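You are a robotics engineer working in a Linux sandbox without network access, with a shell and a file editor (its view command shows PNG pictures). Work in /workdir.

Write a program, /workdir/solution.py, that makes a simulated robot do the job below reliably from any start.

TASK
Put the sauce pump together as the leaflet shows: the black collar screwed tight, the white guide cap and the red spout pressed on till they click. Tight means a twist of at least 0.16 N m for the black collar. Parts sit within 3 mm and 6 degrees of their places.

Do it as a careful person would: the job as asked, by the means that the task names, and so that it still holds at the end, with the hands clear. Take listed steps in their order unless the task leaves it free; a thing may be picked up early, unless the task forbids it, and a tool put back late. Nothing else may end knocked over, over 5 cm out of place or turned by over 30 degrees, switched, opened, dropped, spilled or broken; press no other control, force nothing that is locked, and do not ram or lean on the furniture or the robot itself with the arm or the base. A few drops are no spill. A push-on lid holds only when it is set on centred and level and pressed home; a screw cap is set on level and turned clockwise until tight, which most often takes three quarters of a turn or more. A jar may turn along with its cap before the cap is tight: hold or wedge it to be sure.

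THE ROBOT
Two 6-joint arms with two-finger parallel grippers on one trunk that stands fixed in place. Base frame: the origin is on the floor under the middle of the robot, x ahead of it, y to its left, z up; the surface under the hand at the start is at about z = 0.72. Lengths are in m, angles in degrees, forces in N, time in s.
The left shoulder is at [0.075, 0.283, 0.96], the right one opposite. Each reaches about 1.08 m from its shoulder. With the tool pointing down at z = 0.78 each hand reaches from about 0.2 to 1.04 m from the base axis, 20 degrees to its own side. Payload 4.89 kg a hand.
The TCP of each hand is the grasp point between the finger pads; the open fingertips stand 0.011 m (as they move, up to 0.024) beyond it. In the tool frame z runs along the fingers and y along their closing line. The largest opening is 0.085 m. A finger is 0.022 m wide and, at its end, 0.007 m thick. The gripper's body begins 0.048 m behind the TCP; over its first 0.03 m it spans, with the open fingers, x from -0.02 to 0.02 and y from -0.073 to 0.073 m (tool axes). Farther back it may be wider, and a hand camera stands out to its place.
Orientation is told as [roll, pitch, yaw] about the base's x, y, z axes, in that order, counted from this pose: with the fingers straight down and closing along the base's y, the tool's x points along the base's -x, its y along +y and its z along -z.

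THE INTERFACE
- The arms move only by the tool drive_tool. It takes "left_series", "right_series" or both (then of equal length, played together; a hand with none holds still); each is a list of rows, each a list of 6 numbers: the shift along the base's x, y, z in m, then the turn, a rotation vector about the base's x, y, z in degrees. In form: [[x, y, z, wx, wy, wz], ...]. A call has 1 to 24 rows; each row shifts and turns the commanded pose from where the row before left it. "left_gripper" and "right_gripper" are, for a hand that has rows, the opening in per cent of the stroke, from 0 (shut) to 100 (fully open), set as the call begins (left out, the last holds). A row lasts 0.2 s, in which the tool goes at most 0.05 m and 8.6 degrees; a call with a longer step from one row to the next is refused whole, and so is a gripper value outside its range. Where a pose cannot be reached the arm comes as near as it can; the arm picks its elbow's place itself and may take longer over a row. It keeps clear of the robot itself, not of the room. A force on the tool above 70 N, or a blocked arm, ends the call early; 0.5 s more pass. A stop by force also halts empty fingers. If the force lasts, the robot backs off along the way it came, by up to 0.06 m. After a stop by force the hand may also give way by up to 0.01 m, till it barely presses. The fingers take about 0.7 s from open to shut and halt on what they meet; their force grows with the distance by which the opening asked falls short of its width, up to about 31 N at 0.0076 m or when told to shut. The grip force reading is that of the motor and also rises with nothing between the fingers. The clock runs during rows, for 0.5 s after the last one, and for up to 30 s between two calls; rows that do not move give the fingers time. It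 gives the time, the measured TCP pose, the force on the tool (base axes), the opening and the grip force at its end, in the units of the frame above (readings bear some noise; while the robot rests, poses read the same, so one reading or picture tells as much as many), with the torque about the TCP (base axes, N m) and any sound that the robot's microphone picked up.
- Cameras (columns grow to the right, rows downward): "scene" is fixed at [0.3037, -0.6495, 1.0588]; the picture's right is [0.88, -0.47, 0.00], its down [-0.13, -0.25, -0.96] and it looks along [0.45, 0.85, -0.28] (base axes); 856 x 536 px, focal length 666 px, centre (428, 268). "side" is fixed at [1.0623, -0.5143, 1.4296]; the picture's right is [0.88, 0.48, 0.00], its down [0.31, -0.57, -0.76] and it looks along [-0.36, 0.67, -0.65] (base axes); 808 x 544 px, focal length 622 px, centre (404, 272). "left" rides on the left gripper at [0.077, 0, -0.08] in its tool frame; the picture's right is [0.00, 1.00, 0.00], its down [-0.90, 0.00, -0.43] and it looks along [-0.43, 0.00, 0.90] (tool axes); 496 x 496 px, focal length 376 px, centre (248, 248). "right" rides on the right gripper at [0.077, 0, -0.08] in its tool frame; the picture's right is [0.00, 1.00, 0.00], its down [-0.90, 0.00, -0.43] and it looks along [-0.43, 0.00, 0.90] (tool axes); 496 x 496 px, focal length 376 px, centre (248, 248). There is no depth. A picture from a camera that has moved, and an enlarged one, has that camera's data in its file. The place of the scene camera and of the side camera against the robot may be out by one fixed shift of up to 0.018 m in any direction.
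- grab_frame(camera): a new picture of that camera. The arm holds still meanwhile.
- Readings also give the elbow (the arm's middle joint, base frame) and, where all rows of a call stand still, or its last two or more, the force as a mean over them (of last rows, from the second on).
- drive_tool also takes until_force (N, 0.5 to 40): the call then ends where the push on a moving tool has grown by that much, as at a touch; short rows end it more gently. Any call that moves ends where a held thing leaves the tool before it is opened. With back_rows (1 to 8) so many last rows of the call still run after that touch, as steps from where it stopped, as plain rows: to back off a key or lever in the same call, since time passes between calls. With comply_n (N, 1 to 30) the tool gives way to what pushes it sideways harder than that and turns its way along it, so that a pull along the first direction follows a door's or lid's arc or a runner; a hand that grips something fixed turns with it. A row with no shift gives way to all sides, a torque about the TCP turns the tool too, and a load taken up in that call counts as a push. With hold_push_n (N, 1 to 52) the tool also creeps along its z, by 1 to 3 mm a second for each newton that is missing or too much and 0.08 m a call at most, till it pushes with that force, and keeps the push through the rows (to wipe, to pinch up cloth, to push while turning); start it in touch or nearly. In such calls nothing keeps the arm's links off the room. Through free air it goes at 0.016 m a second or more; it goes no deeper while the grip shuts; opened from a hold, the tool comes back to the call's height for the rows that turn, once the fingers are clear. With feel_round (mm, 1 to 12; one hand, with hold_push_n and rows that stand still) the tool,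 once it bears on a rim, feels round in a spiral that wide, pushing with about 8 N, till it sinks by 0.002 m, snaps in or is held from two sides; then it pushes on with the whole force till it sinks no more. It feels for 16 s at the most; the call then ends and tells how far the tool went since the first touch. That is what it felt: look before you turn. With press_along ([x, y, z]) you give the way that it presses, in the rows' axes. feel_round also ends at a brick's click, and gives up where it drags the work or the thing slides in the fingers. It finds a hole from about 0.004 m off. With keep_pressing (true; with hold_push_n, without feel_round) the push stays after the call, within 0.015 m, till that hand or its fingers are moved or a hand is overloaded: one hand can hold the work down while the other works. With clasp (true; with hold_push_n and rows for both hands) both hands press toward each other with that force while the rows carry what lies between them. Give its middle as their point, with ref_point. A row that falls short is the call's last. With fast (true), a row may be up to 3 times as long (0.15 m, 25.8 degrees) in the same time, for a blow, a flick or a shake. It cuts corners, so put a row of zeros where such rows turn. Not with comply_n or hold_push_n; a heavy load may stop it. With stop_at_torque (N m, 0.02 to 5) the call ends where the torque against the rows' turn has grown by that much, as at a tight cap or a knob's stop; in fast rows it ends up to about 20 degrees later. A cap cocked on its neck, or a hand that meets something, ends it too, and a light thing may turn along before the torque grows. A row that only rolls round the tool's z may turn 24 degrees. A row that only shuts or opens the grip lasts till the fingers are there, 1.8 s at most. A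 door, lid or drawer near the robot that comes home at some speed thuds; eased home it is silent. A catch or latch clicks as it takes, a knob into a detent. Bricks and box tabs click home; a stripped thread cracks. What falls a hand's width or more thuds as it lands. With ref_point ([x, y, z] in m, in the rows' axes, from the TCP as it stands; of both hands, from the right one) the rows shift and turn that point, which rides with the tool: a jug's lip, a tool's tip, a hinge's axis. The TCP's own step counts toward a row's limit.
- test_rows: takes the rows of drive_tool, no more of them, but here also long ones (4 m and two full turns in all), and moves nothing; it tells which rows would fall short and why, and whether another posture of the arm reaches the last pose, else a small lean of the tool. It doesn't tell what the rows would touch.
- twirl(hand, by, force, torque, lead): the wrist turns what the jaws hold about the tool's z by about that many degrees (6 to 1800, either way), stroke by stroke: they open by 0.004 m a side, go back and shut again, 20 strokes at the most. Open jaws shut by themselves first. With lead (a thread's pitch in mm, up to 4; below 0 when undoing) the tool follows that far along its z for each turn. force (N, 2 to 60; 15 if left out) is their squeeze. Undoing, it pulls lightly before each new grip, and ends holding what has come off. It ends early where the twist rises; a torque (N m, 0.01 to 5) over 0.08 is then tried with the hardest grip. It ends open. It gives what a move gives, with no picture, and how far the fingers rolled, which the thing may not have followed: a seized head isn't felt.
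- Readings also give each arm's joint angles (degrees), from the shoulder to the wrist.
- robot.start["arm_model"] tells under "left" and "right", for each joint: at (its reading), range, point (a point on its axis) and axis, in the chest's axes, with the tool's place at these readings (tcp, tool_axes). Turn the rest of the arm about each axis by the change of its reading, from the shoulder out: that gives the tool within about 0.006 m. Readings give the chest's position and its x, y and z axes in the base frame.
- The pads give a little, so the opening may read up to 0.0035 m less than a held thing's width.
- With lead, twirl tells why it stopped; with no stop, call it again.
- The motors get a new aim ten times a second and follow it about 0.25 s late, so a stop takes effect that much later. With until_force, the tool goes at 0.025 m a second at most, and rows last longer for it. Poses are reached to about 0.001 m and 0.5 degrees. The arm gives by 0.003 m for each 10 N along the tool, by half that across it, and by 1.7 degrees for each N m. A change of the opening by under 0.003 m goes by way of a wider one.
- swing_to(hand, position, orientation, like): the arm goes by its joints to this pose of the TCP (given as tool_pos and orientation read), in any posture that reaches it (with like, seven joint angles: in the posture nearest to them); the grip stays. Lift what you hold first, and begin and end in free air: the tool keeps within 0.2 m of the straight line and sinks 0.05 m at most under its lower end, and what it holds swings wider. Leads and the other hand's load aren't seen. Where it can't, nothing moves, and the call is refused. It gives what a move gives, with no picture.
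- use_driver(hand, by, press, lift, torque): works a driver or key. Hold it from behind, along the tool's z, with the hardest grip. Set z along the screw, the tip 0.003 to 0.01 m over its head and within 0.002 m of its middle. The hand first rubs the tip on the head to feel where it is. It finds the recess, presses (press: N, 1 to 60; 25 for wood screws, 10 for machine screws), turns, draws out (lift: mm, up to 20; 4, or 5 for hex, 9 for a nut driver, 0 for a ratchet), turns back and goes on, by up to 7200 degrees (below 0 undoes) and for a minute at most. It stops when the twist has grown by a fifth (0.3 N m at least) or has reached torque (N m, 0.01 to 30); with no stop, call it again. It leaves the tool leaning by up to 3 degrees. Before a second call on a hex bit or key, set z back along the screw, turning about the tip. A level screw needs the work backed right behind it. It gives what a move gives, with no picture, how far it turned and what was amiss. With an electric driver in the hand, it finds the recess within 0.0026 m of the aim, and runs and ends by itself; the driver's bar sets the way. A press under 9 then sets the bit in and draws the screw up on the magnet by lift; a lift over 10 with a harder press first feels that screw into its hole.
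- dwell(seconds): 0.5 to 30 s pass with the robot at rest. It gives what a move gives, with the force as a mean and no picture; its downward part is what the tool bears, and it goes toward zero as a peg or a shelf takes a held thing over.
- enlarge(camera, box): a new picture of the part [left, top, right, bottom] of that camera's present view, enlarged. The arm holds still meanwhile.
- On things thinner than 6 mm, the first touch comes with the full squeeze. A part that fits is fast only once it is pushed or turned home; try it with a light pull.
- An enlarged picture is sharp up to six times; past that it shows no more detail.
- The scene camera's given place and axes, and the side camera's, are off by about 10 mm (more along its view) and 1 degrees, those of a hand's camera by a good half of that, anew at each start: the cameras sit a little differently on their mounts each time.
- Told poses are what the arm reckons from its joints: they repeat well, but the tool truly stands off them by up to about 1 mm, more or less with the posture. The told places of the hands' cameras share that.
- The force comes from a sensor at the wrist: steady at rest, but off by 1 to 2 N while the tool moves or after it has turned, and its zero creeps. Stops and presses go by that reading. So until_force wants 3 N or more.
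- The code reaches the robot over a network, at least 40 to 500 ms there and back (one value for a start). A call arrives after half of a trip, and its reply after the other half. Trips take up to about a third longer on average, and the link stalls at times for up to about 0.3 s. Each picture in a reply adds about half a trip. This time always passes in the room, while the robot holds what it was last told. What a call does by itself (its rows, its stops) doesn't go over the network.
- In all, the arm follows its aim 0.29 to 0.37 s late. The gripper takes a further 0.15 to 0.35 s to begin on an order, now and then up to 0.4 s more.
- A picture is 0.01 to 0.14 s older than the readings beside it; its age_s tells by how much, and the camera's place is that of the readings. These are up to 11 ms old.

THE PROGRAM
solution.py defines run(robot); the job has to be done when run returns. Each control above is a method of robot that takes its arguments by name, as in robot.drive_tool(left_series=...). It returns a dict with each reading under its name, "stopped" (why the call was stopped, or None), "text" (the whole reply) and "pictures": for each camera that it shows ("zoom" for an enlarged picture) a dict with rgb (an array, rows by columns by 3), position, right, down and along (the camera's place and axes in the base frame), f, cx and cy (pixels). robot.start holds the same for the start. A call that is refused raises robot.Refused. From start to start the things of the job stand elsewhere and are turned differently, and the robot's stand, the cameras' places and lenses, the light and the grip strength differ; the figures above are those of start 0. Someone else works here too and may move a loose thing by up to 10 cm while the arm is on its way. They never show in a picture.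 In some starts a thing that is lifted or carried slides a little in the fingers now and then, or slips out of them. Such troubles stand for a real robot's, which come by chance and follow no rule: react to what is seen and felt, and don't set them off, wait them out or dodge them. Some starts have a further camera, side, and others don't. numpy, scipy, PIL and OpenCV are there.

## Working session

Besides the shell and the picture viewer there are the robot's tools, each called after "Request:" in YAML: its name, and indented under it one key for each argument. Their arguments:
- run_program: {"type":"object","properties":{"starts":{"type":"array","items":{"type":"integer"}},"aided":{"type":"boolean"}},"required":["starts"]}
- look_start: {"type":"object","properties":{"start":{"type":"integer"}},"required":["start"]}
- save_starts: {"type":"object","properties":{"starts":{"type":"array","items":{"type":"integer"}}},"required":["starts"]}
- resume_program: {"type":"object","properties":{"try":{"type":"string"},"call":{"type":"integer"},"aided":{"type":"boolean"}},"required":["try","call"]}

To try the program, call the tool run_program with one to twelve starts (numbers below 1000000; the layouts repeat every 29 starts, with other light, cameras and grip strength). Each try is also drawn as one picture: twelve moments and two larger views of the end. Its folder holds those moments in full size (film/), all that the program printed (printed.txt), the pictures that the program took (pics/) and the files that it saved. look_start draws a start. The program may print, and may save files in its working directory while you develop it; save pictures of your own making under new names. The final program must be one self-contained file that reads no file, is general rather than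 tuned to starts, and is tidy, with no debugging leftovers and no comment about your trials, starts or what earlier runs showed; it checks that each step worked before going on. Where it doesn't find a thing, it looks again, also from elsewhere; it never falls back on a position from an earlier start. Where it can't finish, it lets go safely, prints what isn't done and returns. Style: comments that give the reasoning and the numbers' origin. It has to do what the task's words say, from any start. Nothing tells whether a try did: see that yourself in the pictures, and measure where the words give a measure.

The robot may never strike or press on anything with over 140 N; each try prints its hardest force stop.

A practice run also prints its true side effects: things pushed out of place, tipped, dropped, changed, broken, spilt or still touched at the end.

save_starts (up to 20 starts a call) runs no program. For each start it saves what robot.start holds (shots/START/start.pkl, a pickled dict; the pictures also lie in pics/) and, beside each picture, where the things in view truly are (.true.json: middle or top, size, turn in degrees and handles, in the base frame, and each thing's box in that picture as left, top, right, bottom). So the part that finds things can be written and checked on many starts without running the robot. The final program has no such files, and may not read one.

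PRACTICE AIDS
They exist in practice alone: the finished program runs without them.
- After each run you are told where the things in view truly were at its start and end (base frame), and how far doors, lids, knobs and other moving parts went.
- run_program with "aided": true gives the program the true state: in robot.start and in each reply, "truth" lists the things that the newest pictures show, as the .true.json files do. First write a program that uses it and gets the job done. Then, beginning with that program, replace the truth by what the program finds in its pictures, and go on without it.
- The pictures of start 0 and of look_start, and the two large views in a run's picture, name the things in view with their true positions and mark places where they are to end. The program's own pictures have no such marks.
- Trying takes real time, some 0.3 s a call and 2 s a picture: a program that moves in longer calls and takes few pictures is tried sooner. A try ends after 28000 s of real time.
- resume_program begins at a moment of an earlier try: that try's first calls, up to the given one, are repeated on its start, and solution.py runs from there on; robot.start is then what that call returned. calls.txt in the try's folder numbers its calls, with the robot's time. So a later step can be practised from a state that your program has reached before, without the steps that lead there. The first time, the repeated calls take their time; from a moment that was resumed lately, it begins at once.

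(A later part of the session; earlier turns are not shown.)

```bash
cd /workdir; cat src/c_views.py
```

```text
# ---------------------------------------------------------------- pictures

# The hand cameras' nominal place in the tool frame: its columns are right, down and along.
MOUNT = frame(np.array([[0, 1, 0], [-0.9026, 0, -0.4305], [-0.4305, 0, 0.9026]]).T, [0.077, 0, -0.08])
PICTURE, FOCAL = 496, 376.0


def look_up(image, uv):
    """The image's values at pixel places uv (any shape by 2); zero outside of it."""
    flat = (uv.reshape(-1, 2) - 0.5).astype(np.float32)
    padded = np.resize(flat, (-(-len(flat) // 1024) or 1, 1024, 2))
    values = cv2.remap(image, padded, None, cv2.INTER_LINEAR)
    return values.reshape(-1, *image.shape[2:])[:len(flat)].reshape(uv.shape[:-1] + image.shape[2:])


class Camera:
    """A hand camera with its tool at some pose, and what on the hand stands in its way."""

    def __init__(self, tool, mount, blockers, f=FOCAL, centre=(PICTURE / 2, PICTURE / 2), size=(PICTURE, PICTURE)):
        self.tool, self.pose = tool, tool @ mount
        self.eye = self.pose[:3, 3]
        self.f, self.centre, self.size = f, np.array(centre), np.array(size)
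        self.blockers = [(shape, tool @ at) for shape, at in blockers]

    def project(self, points):
        p = apply(inverse(self.pose), points)
        return self.centre + self.f * p[..., :2] / np.maximum(p[..., 2:], 1e-3)

    def scale(self, point):
        """Pixels to the metre at this point."""
        return self.f / max((point - self.eye) @ self.pose[:3, 2], 0.02)

    def sees(self, points, others=(), border=3):
        """Which points lie in the picture and behind none of the others, (shape, pose) each."""
        uv = self.project(points)
        seen = np.all((uv > border) & (uv < self.size - border), -1)
        ways = unit(points - self.eye)
        for grow, things in ((0.002, self.blockers), (-0.0003, others)):
            for shape, pose in things:
                middle = apply(pose, shape.middle) - self.eye
                near = seen & (middle @ middle - (ways @ middle) ** 2 < (shape.extent + 0.002) ** 2)
                if near.any():
                    back = inverse(pose)
                    seen[near] = ~shape.hides(apply(back, points[near]), apply(back, self.eye), grow)
        return seen

    def outline(self, shape, pose, pixels, others=()):
        """A shape's visible edge points, some pixels apart: in its frame, and their picture normals."""
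        pitch = pixels / self.scale(apply(pose, shape.middle))
        points, tangents = shape.edges(apply(inverse(pose), self.eye), pitch)
        way = self.project(apply(pose, points + 1e-4 * tangents)) - self.project(apply(pose, points))
        seen = self.sees(apply(pose, points), others)
        return points[seen], unit(way[seen])[:, ::-1] * [1, -1]


def told_pose(picture):
    axes = Rotation.from_matrix(np.array([picture[k] for k in ("right", "down", "along")]).T).as_matrix()
    return frame(axes, picture["position"])


class View(Camera):
    """One picture of a hand camera, which is told to sit at one place on the tool and truly sits at another."""

    def __init__(self, picture, mount, blockers=(), told_mount=MOUNT):
        self.rgb = picture["rgb"]
        super().__init__(told_pose(picture) @ inverse(told_mount), mount, blockers,
                         picture["f"], (picture["cx"], picture["cy"]), self.rgb.shape[1::-1])
        self.smooth = cv2.GaussianBlur(self.rgb.astype(np.float32) + 25, (0, 0), 0.9)
        self._grain = {}

    def grain(self, blur):
        """How clearly, and which way, an edge runs at each pixel: cosine and sine of twice its angle."""
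        blur = round(blur * 2) / 2
        if blur not in self._grain:
            dx, dy = (cv2.Sobel(np.log(self.smooth), -1, *d, scale=1 / 8) for d in ((1, 0), (0, 1)))
            xx, yy, xy = (dx * dx).sum(2), (dy * dy).sum(2), (dx * dy).sum(2)
            field = np.dstack([xx - yy, 2 * xy]) / (xx + yy + 0.04 ** 2)[..., None]
            self._grain[blur] = cv2.GaussianBlur(field, (0, 0), blur) if blur else field
        return self._grain[blur]

    def edge_match(self, uv, normals, blur=0.0):
        """From -1 to 1: how well the picture's edges at uv agree with these normals."""
        double = np.c_[normals[:, 0] ** 2 - normals[:, 1] ** 2, 2 * normals[:, 0] * normals[:, 1]]
        return np.sum(look_up(self.grain(blur), uv) * double, -1)

    def find_edges(self, uv, normals, reach):
        """For each point, the offset along its normal to the likeliest edge nearby, and its clearness."""
        steps = np.arange(-int(reach) - 3, int(reach) + 4)
        along = uv[:, None, None] + steps[None, :, None, None] * normals[:, None, None]
        along = along + np.array([-1.5, 0, 1.5])[:, None] * (normals[:, ::-1] * [1, -1])[:, None, None]
        colours = look_up(self.smooth, np.clip(along, 0.5, self.size - 0.5)).mean(2)
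        slope = np.linalg.norm(colours[:, 2:] - colours[:, :-2], axis=2)
        before, here, after = slope[:, :-2], slope[:, 1:-1], slope[:, 2:]
        # Contrast is taken in log brightness, which makes edges alike in light and in shade.
        contrast = np.linalg.norm(np.log(colours[:, 3:-1] / colours[:, 1:-3]), axis=2) / 2
        clear = contrast ** 2 / (contrast ** 2 + 0.04 ** 2) * ((here >= before) & (here > after))
        offset = steps[2:-2] + 0.5 * (before - after) / np.minimum(before - 2 * here + after, -1e-9)
        best = np.argmax(clear * contrast ** 0.3 * np.exp(-np.clip(offset / reach, -9, 9) ** 2), 1)
        rows = np.arange(len(uv))
        return np.clip(offset[rows, best], -reach - 2, reach + 2), clear[rows, best]


def fit_pose(shape, pose, views, freedom, reach, others=(), expected=None):
    """Moves a shape until its edges lie on those of the pictures.

    freedom holds the standard deviations of the three shifts (m) and three turns (degrees) about
    the expected pose, in the shape's axes; reach is how far (m) edges are first sought.
    Returns the pose and the share of the shape's visible edges that the pictures bear out."""
    expected = pose if expected is None else expected
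    stiffness = 1 / np.maximum(np.r_[freedom[:3], np.radians(freedom[3:])], 1e-7)
    share = 0.0
    for shrink in (1, 1, 0.7, 0.5, 0.35, 0.25, 0.15, 0.1):
        slopes, offsets, weights, widths = [], [], [], []
        for view in views:
            points, normals = view.outline(shape, pose, 4, others)
            if len(points) < 4:
                continue
            uv = view.project(apply(pose, points))
            pixels = max(reach * shrink * view.scale(apply(pose, shape.middle)), 1.8)
            offset, clear = view.find_edges(uv, normals, pixels)
            moved = [view.project(apply(nudged(pose, step), points)) for step in np.eye(6) * 1e-5]
            slopes.append(np.sum((np.array(moved) - uv) * normals, 2).T / 1e-5)
            offsets.append(offset)
            weights.append(clear)
            widths.append(np.full(len(uv), pixels / 2.5))
        if not slopes:
            return pose, 0.0
        slope, offset, clear, width = (np.concatenate(x) for x in (slopes, offsets, weights, widths))
        gap = inverse(pose) @ expected
        pull = np.r_[gap[:3, 3], Rotation.from_matrix(gap[:3, :3]).as_rotvec()]
        step = np.zeros(6)
        for _ in range(4):
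            # Neighbouring edge points err alike, so each counts as a measurement of only 3 pixels.
            weight = clear / (1 + ((offset - slope @ step) / width) ** 2) ** 2 / np.maximum(width, 3) ** 2
            step = np.linalg.solve(slope.T @ (slope * weight[:, None]) + np.diag(stiffness ** 2),
                                   slope.T @ (offset * weight) + stiffness ** 2 * pull)
        pose = nudged(pose, step)
        share = float(np.mean(clear * (np.abs(offset - slope @ step) < np.maximum(width * 1.5, 1.2))))
    return pose, share


def lattice(step, x, y, z=0.0):
    """Shifts on a grid of this step, out to x, y and z either way."""
    ticks = [np.arange(-int(half / step + 1e-6), int(half / step + 1e-6) + 1) * step for half in (x, y, z)]
    return np.stack(np.meshgrid(*ticks, indexing="ij"), -1).reshape(-1, 3)


def match_shifts(shape, pose, shifts, views, step, others=()):
    """How well the shape's edges match the pictures at each shift of a grid with this step."""
    total, count = np.zeros(len(shifts)), 1e-9
    for view in views:
        scale = view.scale(apply(pose, shape.middle))
        points, normals = view.outline(shape, pose, max(4, scale * shape.extent / 12), others)
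        if len(points):
            blur = 0.35 * step * scale
            uv = view.project(apply(pose, points)[None] + shifts[:, None])
            total += view.edge_match(uv, normals, blur).sum(1) * np.hypot(1, blur / 2)
            count += len(points)
    return total / count


def best_apart(scores, places, apart, count):
    """Indices of the best scores whose places lie apart from each other."""
    scores, chosen = np.array(scores, float), []
    while len(chosen) < count and np.isfinite(scores).any():
        chosen.append(int(np.argmax(scores)))
        scores[np.linalg.norm(places - places[chosen[-1]], axis=1) < apart] = -np.inf
    return chosen


def match_mirror(ball, pose, shifts, view, others):
    """How well a picture correlates with a mirror ball at each shift. The ball's rim mirrors what it
    rests on and hardly shows; its top mirrors the grey ceiling and the lamps."""
    centre = apply(pose, ball.middle)
    way, disc = unit(view.eye - centre), lattice(0.2, 1.5, 1.5)
    disc = disc[np.linalg.norm(disc, axis=1) < 1.5] @ align(UP, way).T
    disc = disc[view.sees(centre + ball.radius * (disc + way), others)]
    if len(disc) < 80:      # under half of it is in view
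        return np.full(len(shifts), np.nan)
    bulge = np.sqrt(np.maximum(1 - np.sum(disc ** 2, 1), 0))
    rise = np.where(bulge > 0, 2 * bulge * (disc[:, 2] + bulge * way[2]) - way[2], -1)      # of the mirrored ray
    logs = np.log(look_up(view.smooth, np.clip(view.project(centre + ball.radius * disc + shifts[:, None]), 1, view.size - 1)))
    total = 0
    for weight, seen, expected in ((0.6, logs.min(2) - logs.max(2), np.clip(2 * rise + 0.2, 0, 1)),      # greyness
                                   (0.4, logs.min(2), np.maximum(rise, 0) ** 2)):                         # whiteness
        seen = seen - seen.mean(1, keepdims=True)
        total += weight * (seen @ unit(expected - expected.mean())) / np.sqrt(np.sum(seen ** 2 + 0.05 ** 2, 1))
    return total


def fit_ball(ball, pose, views, span, others):
    """The pose of the ball as it rests within this span (m), and how well it matches."""
    for step in (span / 7, span / 28):
        shifts = lattice(step, 7 * step, 7 * step)
        shifts[:, 2] = level_under(pose[:3, 3] + shifts, others, 0.003) - pose[2, 3]
        matches = [match_mirror(ball, pose, shifts, view, others) for view in views]
        matches = [match for match in matches if np.isfinite(match[0])]
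        if not matches:
            return pose, 0.0
        scores = np.mean(matches, 0)
        best = np.argmax(scores + 0.7 * match_shifts(ball, pose, shifts, views, step, others))
        pose = shifted(pose, shifts[best])
    return pose, float(scores[best])


def level_under(points, things, grow=0.0):
    """The height of the table at these places, or of a board or the pot's foot plate if that is there."""
    points = np.c_[points[:, :2], np.full(len(points), TABLE + PLATE / 2)]
    plates = [shape.distance(apply(inverse(pose), points)) for shape, pose in things if shape in PLATES]
    return TABLE + PLATE * (np.min(plates + [np.ones(len(points))], 0) < grow)


def fit_widely(shape, pose, views, freedom, span, others, count=3):
    """fit_pose from this pose and the likeliest few others, out to this span (m) and as far as the turns are free."""
    if isinstance(shape, Ball) and pose[2, 3] < TABLE + 1.5 * PLATE:       # in the fingers, its rim shows well
        return [fit_ball(shape, pose, views, span, others)]
    step = span / 5
    shifts = lattice(step, span, span, min(freedom[2], span) * 2 / 3)
    angle = min(np.degrees(2.5 * step / shape.extent), 12)
    turns = [np.eye(4)] + [turned_about(shape.middle, axis, sign * angle)
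                           for axis, free in zip(np.eye(3), freedom[3:]) if free > angle / 3 for sign in (-1, 1)]
    starts = pose @ np.array(turns)
    scores = np.concatenate([match_shifts(shape, start, shifts, views, step, others) for start in starts])
    starts = np.repeat(starts, len(shifts), 0)
    starts[:, :3, 3] += np.tile(shifts, (len(turns), 1))
    places = (starts[:, :3, :] @ np.c_[shape.middle + np.eye(3) * shape.extent, np.ones(3)].T).reshape(-1, 9)
    return [fit_pose(shape, start, views, freedom, max(1.3 * step, 0.0012), others, pose)
            for start in [pose, *starts[best_apart(scores, places, 4 * step, count)]]]


def pad_edges():
    """The straight edges of the wide open finger pads, in the tool frame (measured on zoomed pictures)."""
    one = [((0.011, 0.0491, 0.005), (0.011, 0.0491, -0.025)), ((0.011, 0.0441, 0.005), (0.011, 0.0441, -0.025)),
           ((-0.011, 0.0426, 0.005), (-0.011, 0.0426, -0.025)), ((-0.005, 0.0426, 0.0113), (0.005, 0.0426, 0.0113)),
           ((0.0095, 0.0435, 0.00987), (0.0095, 0.048, 0.00987)), ((0.011, 0.0446, -0.02615), (0.011, 0.048, -0.02615))]
    return Shape([Box((0, 0, 0), (1e-3, 1e-3, 1e-3))], lines=one + [np.multiply(line, (1, -1, 1)) for line in one])


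def measure_mount(views):
    """Where a hand camera truly sits on its tool, from views of its open fingers, and how sure that is."""
    for view in views:
        view.pose, view.eye = MOUNT, MOUNT[:3, 3]
    pads, shifts, fits = pad_edges(), lattice(0.002, 0.022, 0.022, 0.022), []
    for k in best_apart(match_shifts(pads, np.eye(4), shifts, views, 0.002), shifts, 0.003, 12):
        near = shifts[k] + lattice(0.0005, 0.002, 0.002, 0.002)
        start = frame(origin=near[np.argmax(match_shifts(pads, np.eye(4), near, views, 0.0005))])
        fits.append(fit_pose(pads, start, views, [0.01] * 3 + [1] * 3, 0.001))
        if fits[-1][1] > 0.9:
            break
    pose, share = max(fits, key=lambda fit: fit[1])
    return inverse(pose) @ MOUNT, share
```

```bash
cd /workdir; cat src/d_parts.py src/e_arm.py
```

```text
# ---------------------------------------------------------------- the things
# All sizes were measured on enlarged pictures. A thing's origin is the middle of its foot, z is up
# as it is fitted, and x points from the pot's axis to the cup's seat and along the spout.

def washer(radius, height, hole, chamfer, depth):
    return Shape([Tube(radius, 0, height - depth, hole), Tube(radius, 0, height, chamfer)],
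                 [(radius, height), (chamfer, height), (hole, height - depth), (radius, 0), (chamfer, 0)],
                 rods=[(UP * 0, UP * height, radius)])


def board(half_x, half_y, pegs):
    """A green board with pegs, (x, y, radius, bore, height) each."""
    return Shape([Box((-half_x, -half_y, 0), (half_x, half_y, 0.008))]
                 + [Tube(radius, 0, height, bore, frame(origin=(x, y, 0))) for x, y, radius, bore, height in pegs],
                 [(r, height, (x, y)) for x, y, radius, bore, height in pegs for r in (radius, bore) if r],
                 rectangle(-half_x, half_x, -half_y, half_y, 0.008))


def leaflet():
    """A sheet that leans back by 30 degrees on a stand; its origin is the middle of its front edge."""
    slope = frame(turn([1, 0, 0], 60))
    return Shape([Box((-0.2105, 0, -0.003), (0.2105, 0.305, 0), slope), Box((-0.2105, 0.01, 0), (0.2105, 0.193, 0.002)),
                  Box((-0.2105, 0.15, 0), (0.2105, 0.18, 0.24))],
                 lines=[apply(slope, line) for line in rectangle(-0.2105, 0.2105, 0.001, 0.305, 0)])


TABLE = 0.72
PLATE = 0.008       # the thickness of the boards and of the pot's foot plate
SEAT = 0.1095       # how far the cup's seat lies from the pot's axis
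SHAPES = {
    "leaflet": leaflet(),
    "parts board": board(0.1095, 0.1497, [(0.0656, -0.1065, 0.009, 0.006, 0.0123), (0, 0.1054, 0.0172, 0.0132, 0.018),
                                          (-0.065, 0.1053, 0.0083, 0, 0.028)]),
    "lid board": board(0.0997, 0.1497, [(0.0447, 0.0808, 0.0207, 0.0168, 0.0327)]),
    "pot": Shape([Box((-0.06, s * 0.057, 0), (0.06, s * 0.06, 0.105)) for s in (-1, 1)]
                 + [Box((s * 0.057, -0.06, 0), (s * 0.06, 0.06, 0.105)) for s in (-1, 1)]
                 + [Box((-0.068, -0.072, 0), (0.148, 0.072, 0.008)), Box((-0.066, -0.07, 0), (0.146, 0.07, 0.0095)),
                    Tube(0.031, 0, 0.017, 0.0275, frame(origin=(SEAT, 0, 0)))],
                 [(0.031, 0.017, (SEAT, 0)), (0.0275, 0.017, (SEAT, 0))],
                 rectangle(-0.06, 0.06, -0.06, 0.06, 0.105) + rectangle(-0.057, 0.057, -0.057, 0.057, 0.105)
                 + rectangle(-0.068, 0.148, -0.072, 0.072, 0.008)
                 + [((x, y, 0.01), (x, y, 0.105)) for x in (-0.06, 0.06) for y in (-0.06, 0.06)]),
    "lid": Shape([Box((-0.062, -0.062, 0.0086), (0.062, 0.062, 0.0106)), Box((-0.056, -0.056, 0), (0.056, 0.056, 0.009)),
                  Tube(0.021, 0.01, 0.0267, 0.0166), Tube(0.021, 0.01, 0.029, 0.0178)],
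                 [(0.021, 0.029), (0.0178, 0.029), (0.0166, 0.0267), (0.021, 0.0106)],
                 rectangle(-0.062, 0.062, -0.062, 0.062, 0.0106), [(UP * 0.0106, UP * 0.029, 0.021)]),
    "barrel": Shape([Tube(0.016, 0.0045, 0.125, 0.0129), Tube(0.016, 0.0045, 0.126, 0.0136), Tube(0.012, 0, 0.006),
                     Tube(0.0205, 0.102, 0.105, 0.015)],
                    [(0.016, 0.126), (0.0136, 0.126), (0.0129, 0.125), (0.0205, 0.105), (0.0205, 0.102),
                     (0.016, 0.0045), (0.016, 0.105)],
                    rods=[(UP * 0.0045, UP * 0.102, 0.016), (UP * 0.105, UP * 0.126, 0.016)]),
    "collar": Shape([Tube(0.0262, 0, 0.017, 0.0165), Tube(0.0262, 0, 0.018, 0.0175)],
                    [(0.0261, 0.018), (0.0175, 0.018), (0.0165, 0.017), (0.0264, 0.0005), (0.0175, 0)],
                    rods=[(UP * 0, UP * 0.018, 0.0264)]),
    "ball": Ball(0.008),
    "spring": Shape([Tube(0.0117, 0.0015, 0.0817, 0.0097), Tube(0.0108, 0, 0.002, 0.0106), Tube(0.0108, 0.08, 0.0835, 0.0106)],
                    [(0.0117, 0.0014), (0.0117, 0.0819), (0.0096, 0.0815)], rods=[(UP * 0.0014, UP * 0.0819, 0.0116)]),
    "piston": Shape([Tube(0.0125, 0.002, 0.014), Tube(0.005, 0, 0.0705), Tube(0.0033, 0, 0.082)],
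                    [(0.0125, 0.014), (0.0125, 0.002), (0.005, 0.014), (0.005, 0.0705), (0.0023, 0.083)],
                    rods=[(UP * 0.002, UP * 0.014, 0.0125), (UP * 0.014, UP * 0.0705, 0.005),
                          (UP * 0.0705, UP * 0.082, 0.0033)]),
    "cap": washer(0.0195, 0.013, 0.0054, 0.007, 0.0016),
    "ring": washer(0.012, 0.014, 0.0055, 0.0065, 0.001),
    "cup": Shape([Tube(0.0255, 0.0015, 0.03, 0.0224), Tube(0.024, 0, 0.003)],
                 [(0.02543, 0.03), (0.02234, 0.03), (0.0254, 0.0015), (0.0224, 0.003)],
                 rods=[(UP * 0.0015, UP * 0.03, 0.0255)]),
    "spout": Shape([Tube(0.019, 0, 0.0224), Tube(0.015, 0, 0.0266), Box((0.02, -0.0035, 0.012), (0.112, 0.0035, 0.0185)),
                    Tube(0.004, 0, 0.015, at=frame(origin=(0.112, 0, 0)))],
                   [(0.019, 0.0224), (0.019, 0), (0.015, 0.0266)],
                   rods=[(UP * 0, UP * 0.0224, 0.0189), (np.array([0.02, 0, 0.0155]), np.array([0.108, 0, 0.0147]), 0.0048)]),
}
# What shows of the ball and of the spring when one looks down the barrel, and what share of it has
# to: midway between what the bore gives with the part and without.
SUNK = {"ball": (Shape([Tube(0.001, 0, 0.016)], [(0.008, 0.008)]), 0.5),
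        "spring": (Shape([Tube(0.001, 0, 0.083)], [(radius, 0.082) for radius in (0.0119, 0.0108, 0.0098)]), 0.24)}
# The drum smoker with its handle and chimney, and 3 cm to spare, from the table's near right corner.
SMOKER = Shape([Tube(radius, 0, height, at=frame(origin=(-0.14, 1.35, 0))) for radius, height in ((0.33, 0.92), (0.27, 1.02))])
PLATES = [SHAPES[name] for name in ("parts board", "lid board", "pot")]


class Step(NamedTuple):
    """How a part is held and where it goes. Heights are those of its foot over the pot's."""
    width: float        # between the fingers
    grips: tuple        # heights on the part at which to grip it; only the first serves for fitting it
    period: int         # degrees after which it looks the same again, 0 if it is round
    lean: int           # how far the hand may lean against its axis while fitting it
    mate: str           # what it has to line up with
    entry: float        # where it first meets the pump
    home: float         # where it belongs
    drop: float = 0     # how far it has to fall there, because the fingers cannot follow it into the barrel
    across: float = 0   # how far from the pot's axis it belongs


ROD_TIP = 0.2
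STEPS = {
    "lid": Step(0.042, (0.0226,), 90, 45, "pot", 0.105, 0.0964),
    "barrel": Step(0.032, (0.117, 0.07, 0.05), 0, 15, "lid", 0.1254, 0.0235),
    "collar": Step(0.053, (0.0095,), 0, 0, "barrel", 0.1495, 0.115),
    "ball": Step(0.016, (0.008,), 0, 30, "barrel", 0.1495, 0.03, drop=0.119),
    "spring": Step(0.0235, (0.065, 0.04), 0, 15, "barrel", 0.1495, 0.0315, drop=0.071),
    "piston": Step(0.010, (0.062, 0.035), 0, 15, "barrel", 0.1495, 0.1167),
    "cap": Step(0.039, (0.0075,), 0, 15, "barrel", ROD_TIP, 0.142),
    "ring": Step(0.024, (0.0075,), 0, 15, "cap", ROD_TIP, 0.155),
    "cup": Step(0.051, (0.021,), 0, 45, "pot", 0.017, 0.01, across=SEAT),
    "spout": Step(0.038, (0.012, 0.003), 360, 15, "cap", ROD_TIP, 0.1875),
}
# How else a part can come to rest, as follows from its shape: by how many degrees it is tipped, and
# toward which of its sides. The spring and the ring are the same either way up.
TIPPED = {"barrel": [(87.4, 0)], "collar": [(90, 0), (180, 0)], "spring": [(90, 0)], "piston": [(90, 0), (97.6, 0)],
          "cap": [(90, 0), (180, 0)], "ring": [(90, 0)], "cup": [(90, 0), (180, 0)],
          "spout": [(90, 82), (90, -82), (176, 0)]}
TWO_SIDED = ("collar", "cap", "cup", "spout")
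CLICKING = ("cap", "spout")
THREAD_START, THREAD_PITCH = 0.1236, 3      # the collar's height when it is set on, and mm to the turn
THREAD_TURN = 1030                          # degrees from there until it is tight
TIGHT = 0.25                                # N m: half as much again as the 0.16 asked for


def resting(name, axes):
    """The pose of a part with these axes that rests on the level z = 0, with the middle of its axis over the origin."""
    middle = axes @ (SHAPES[name].middle * UP)
    return frame(axes, (-middle[0], -middle[1], -(SHAPES[name].corners @ axes[2]).min()))


def rests(name):
    """The poses in which a part can rest, upright first."""
    return [resting(name, turn([0, 1, 0], tilt) @ turn(UP, -side)) for tilt, side in [(0, 0)] + TIPPED.get(name, [])]


# ---------------------------------------------------------------- one arm

class Trouble(Exception):
    """Something did not go as it should; the step is begun again after a new look."""


class NoWay(Trouble):
    """An arm cannot get to a pose; nothing has moved."""


class Unseen(Trouble):
    """A picture does not show a thing where it should be."""


def fingertip(opening):
    """How far the fingertips stand beyond the TCP: they swing on 57.5 mm links, from 11 mm to 24 mm."""
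    return np.sqrt(0.0575 ** 2 - (opening / 2 - 0.0057) ** 2) - 0.0327


def fingers(opening):
    """The fingers as they stand in the hand camera's way: (shape, pose in the tool frame) each."""
    w, tip = opening / 2, fingertip(opening)
    finger = Shape([Box((-x, w + y0, tip - z0), (x, w + y1, tip - z1))
                    for x, y0, y1, z0, z1 in ((0.0095, 0.002, 0.006, 0.0015, 0.04), (0.008, 0.005, 0.013, 0.012, 0.04),
                                              (0.012, 0.003, 0.032, 0.035, 0.08))])
    return [(finger, frame(turn(UP, angle))) for angle in (0, 180)]


def hand_balls(opening, closing=None):
    """The hand as balls (x, y, z, radius) in the tool frame, with what it sweeps in closing."""
    closing = opening if closing is None else closing
    w, tip = opening / 2, fingertip(closing)
    half = [(x, y, tip - back, 0) for x in (-0.011, -0.004, 0.004, 0.011)
            for y in (closing / 2 + 0.002, w + 0.007) for back in (0, 0.006, 0.013, 0.022, 0.034)]
    half += [(x, w + 0.002, tip, 0) for x in (-0.011, 0, 0.011)]
    for s in (-1, 1):
        half += [(s * 0.003, w + 0.008, tip - 0.018, 0.005), (s * 0.002, w + 0.009, tip - 0.03, 0.007),
                 (s * 0.01, w + 0.008, tip - 0.045, 0.008), (s * 0.004, w + 0.024, tip - 0.051, 0.01),
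                 (s * 0.006, 0.051 + 0.2 * w, -0.07, 0.014)]
    half += [(x, y, z, 0.006) for x in (-0.0135, 0, 0.0135)         # the link that the finger swings on
             for y, z in np.linspace((closing / 2 + 0.0075, tip - 0.0445), (0.0132, -0.0772), 5)[:3]]
    half += [(0, 0.015, -0.068, 0.02), (0, 0.035, -0.08, 0.02), (0, 0.052 + 0.2 * w, -0.084, 0.012)]
    half += [(-0.044, 0.009, back, 0.02) for back in (-0.094, -0.114)]      # a box opposite the camera
    body = [(0, 0, -0.115, 0.043), (0, 0, -0.15, 0.045), (0, 0, -0.19, 0.05), (0, 0, -0.24, 0.06),
            (0.05, 0, -0.115, 0.025), (0.08, 0, -0.09, 0.027)]
    return np.vstack([half, np.multiply(half, (1, -1, 1, 1)), body])


def hand_solids(opening, tool):
    """The same hand as solids, with room for its fingers to open a little."""
    w, tip = opening / 2, fingertip(opening)
    return ([Box((-0.011, s * w, tip), (0.011, s * (w + 0.012), tip - 0.04), tool) for s in (-1, 1)]
            + [Box((-0.018, -w - 0.038, tip - 0.037), (0.018, w + 0.038, -0.1), tool),
               Box((-0.021, -0.073, -0.048), (0.021, 0.073, -0.1), tool),
               Box((-0.065, -0.03, -0.062), (0.108, 0.03, -0.14), tool), Tube(0.06, -0.26, -0.075, at=tool)])


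def placed(poses, balls):
    """Balls given in the tool frame, at each of these tool poses."""
    centres = balls[:, :3] @ np.swapaxes(poses[..., :3, :3], -1, -2) + poses[..., None, :3, 3]
    return np.concatenate([centres, np.broadcast_to(balls[:, 3:], centres.shape[:-1] + (1,))], -1)


def between(a, b, share):
    return stepped(a, difference(a, b) * share)


def straight(a, b, step=0.045):
    """Poses from a (left out) to b, a row apart: at most this step and 8 degrees."""
    row = difference(a, b)
    count = int(np.ceil(max(np.linalg.norm(row[:3]) / step, np.linalg.norm(row[3:]) / 8, 0.1)))
    return [between(a, b, share) for share in np.arange(1, count + 1) / count]


class Arm:
    def __init__(self, robot, hand):
        self.robot, self.hand = robot, hand
        self.kinematics = Kinematics(robot.start, hand)
        self.mount, self.mount_share = MOUNT, 0.0
        self.told = []          # how far from MOUNT each picture has told the camera to be
        self.load = None        # the name of the part in the fingers
        self.held = None        # and its pose in the tool frame
        self.heard = ""         # the sounds since this was last cleared
        self.note(robot.start)
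        self.aim = self.pose    # the commanded pose

    def note(self, reply):
        def read(key):
            return np.array(reply[f"{self.hand}_{key}"])

        axes = Rotation.from_euler("xyz", read("orientation"), degrees=True).as_matrix() @ TOOL_DOWN
        self.pose = frame(axes, read("tool_pos"))
        self.joints = read("joint angles")[Kinematics.JOINTS]
        self.opening, self.force, self.torque = float(read("opening")), read("ft_force"), read("torque")
        self.heard += str(reply.get("heard") or "")
        return reply

    def call(self, control, **arguments):
        try:
            return self.note(getattr(self.robot, control)(**arguments))
        except self.robot.Refused as refusal:
            self.aim = self.pose
            raise Trouble(f"{control} was refused: {refusal}") from refusal

    def follow(self, poses, opening=None, **options):
        """Goes through poses a row apart. Tells whether a stop that the options ask for came; other stops are trouble."""
        if opening is not None:
            options[f"{self.hand}_gripper"] = float(np.clip(opening / 0.085, 0, 1) * 100)
        for first in range(0, len(poses), 24):
            way = [self.aim] + poses[first:first + 24]
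            options[f"{self.hand}_series"] = [difference(a, b).tolist() for a, b in zip(way, way[1:])]
            stopped = self.call("drive_tool", **options)["stopped"]
            # Rows count from the commanded pose, about which the joints stick and slip by half a
            # millimetre. Taking over only a fifth of each miss keeps that scatter out of the next move.
            miss = difference(way[-1], self.pose)
            lost = stopped or np.linalg.norm(miss[:3]) > 0.002 or np.linalg.norm(miss[3:]) > 0.5
            self.aim = self.pose if lost else between(way[-1], self.pose, 0.2)
            if self.load and (self.opening < STEPS[self.load].width - 0.005 or "left the tool" in str(stopped)):
                name, self.load = self.load, None
                raise Trouble(f"the {name} slipped out of the fingers")
            if stopped and "as was asked" in stopped:
                return True
            if stopped:
                raise Trouble(f"the {self.hand} hand stopped: {stopped}")
        return False

    def move(self, goal, step=0.045, **options):
        return self.follow(straight(self.aim, goal, step), **options)

    def lift(self, way, step=0.015):
        self.move(shifted(self.aim, UP * way), step)

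    def touch(self, goal, force=5, step=0.005, opening=None):
        """Goes slowly to the goal, and tells whether it met something on the way."""
        return self.move(goal, step, until_force=force, opening=opening)

    def open_to(self, opening):
        self.follow([self.aim], opening)

    def release(self, opening):
        self.load = None
        self.open_to(opening)

    def twirl(self, degrees):
        """Screws the held collar; tells how far the fingers rolled and whether it got tight. It ends open."""
        self.load = None
        reply = self.call("twirl", hand=self.hand, by=degrees, force=25, torque=TIGHT, lead=THREAD_PITCH)
        self.aim = self.pose
        return abs(reply.get("fingers rolled", 0)), "torque asked for" in (reply["stopped"] or "")

    def preview(self, tool):
        """The camera as it would stand with the tool at this pose."""
        load = [(SHAPES[self.load], self.held)] if self.load else []
        return Camera(tool, self.mount, fingers(self.opening) + load)

    def view(self, picture, blockers):
        # A picture's own place is taken when the arm has settled, so it is better than the last reading.
        self.told.append(difference(MOUNT, inverse(self.pose) @ told_pose(picture)))
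        return View(picture, self.mount, blockers, stepped(MOUNT, np.median(self.told, 0)))

    def look(self, around=None, margin=0.012):
        """A view of the hand's camera: all of it, or enlarged around some points."""
        blockers = fingers(self.opening)
        if around is None:
            blockers += [(SHAPES[self.load], self.held)] if self.load else []
            return self.view(self.robot.grab_frame(camera=self.hand)["pictures"][self.hand], blockers)
        p = apply(inverse(self.pose @ self.mount), around)
        depth = np.maximum(p[:, 2:], 0.03)
        uv = np.clip(PICTURE / 2 + FOCAL * p[:, :2] / depth, 0, PICTURE)
        # An enlarged picture is sharp down to a sixth of the whole.
        side = int(np.clip(np.ptp(uv, axis=0).max() + 2 * FOCAL * margin / depth.mean(), PICTURE / 6 + 1, PICTURE))
        left, top = (int(x) for x in np.clip((uv.max(0) + uv.min(0) - side) / 2, 0, PICTURE - side))
        reply = self.robot.enlarge(camera=self.hand, box=[left, top, left + side, top + side])
        return self.view(reply["pictures"]["zoom"], blockers)

    def calibrate(self):
        """Finds the camera's true place on the hand from the wide open fingers; keeps the surest result."""
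        half = PICTURE // 2
        replies = [self.robot.enlarge(camera=self.hand, box=[left, half, left + half, PICTURE]) for left in (0, half)]
        mount, share = measure_mount([self.view(reply["pictures"]["zoom"], ()) for reply in replies])
        if share > self.mount_share:
            self.mount, self.mount_share = mount, share

    def facing(self, position, lean=0, roll=0):
        """The tool pose at this position that leans away from the shoulder, with the camera rolled from that side."""
        outward = turn(UP, bearing(np.array(position) - self.kinematics.base))
        return frame(outward @ turn([0, 1, 0], -lean) @ turn(UP, roll) @ TOOL_DOWN, position)

    def joint_points(self, joints):
        """Where the shoulder, the elbow and the wrist's joints are (n by 5 by 3)."""
        moved = self.kinematics.link_poses(joints)[:, 1:]
        return np.einsum("njab,jb->nja", moved[..., :3, :3], self.kinematics.points[1:]) + moved[..., :3, 3]

    def balls(self, poses, joints, hand):
        """The hand's balls at these tool poses, with more for the wrist and the forearm."""
        p = self.joint_points(joints)
        centres = np.stack([p[:, 2], p[:, 3], 0.25 * p[:, 1] + 0.75 * p[:, 2], 0.5 * p[:, 1] + 0.5 * p[:, 2]], 1)
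        return np.concatenate([placed(poses, hand), np.dstack([centres, np.full(centres.shape[:2], 0.065)])], 1)

    def body(self, pose):
        """The arm and its load with the tool at this pose, for the other arm to keep clear of: (shape, pose) each."""
        p = self.joint_points(self.kinematics.solve(pose))[0]
        links = [Tube(0.08, -0.03, np.linalg.norm(b - a) + 0.03, at=frame(align(UP, b - a), a)) for a, b in zip(p, p[1:])]
        load = [(SHAPES[self.load], pose @ self.held)] if self.load else []
        return [(Shape(links + hand_solids(self.opening, pose)), np.eye(4))] + load
```

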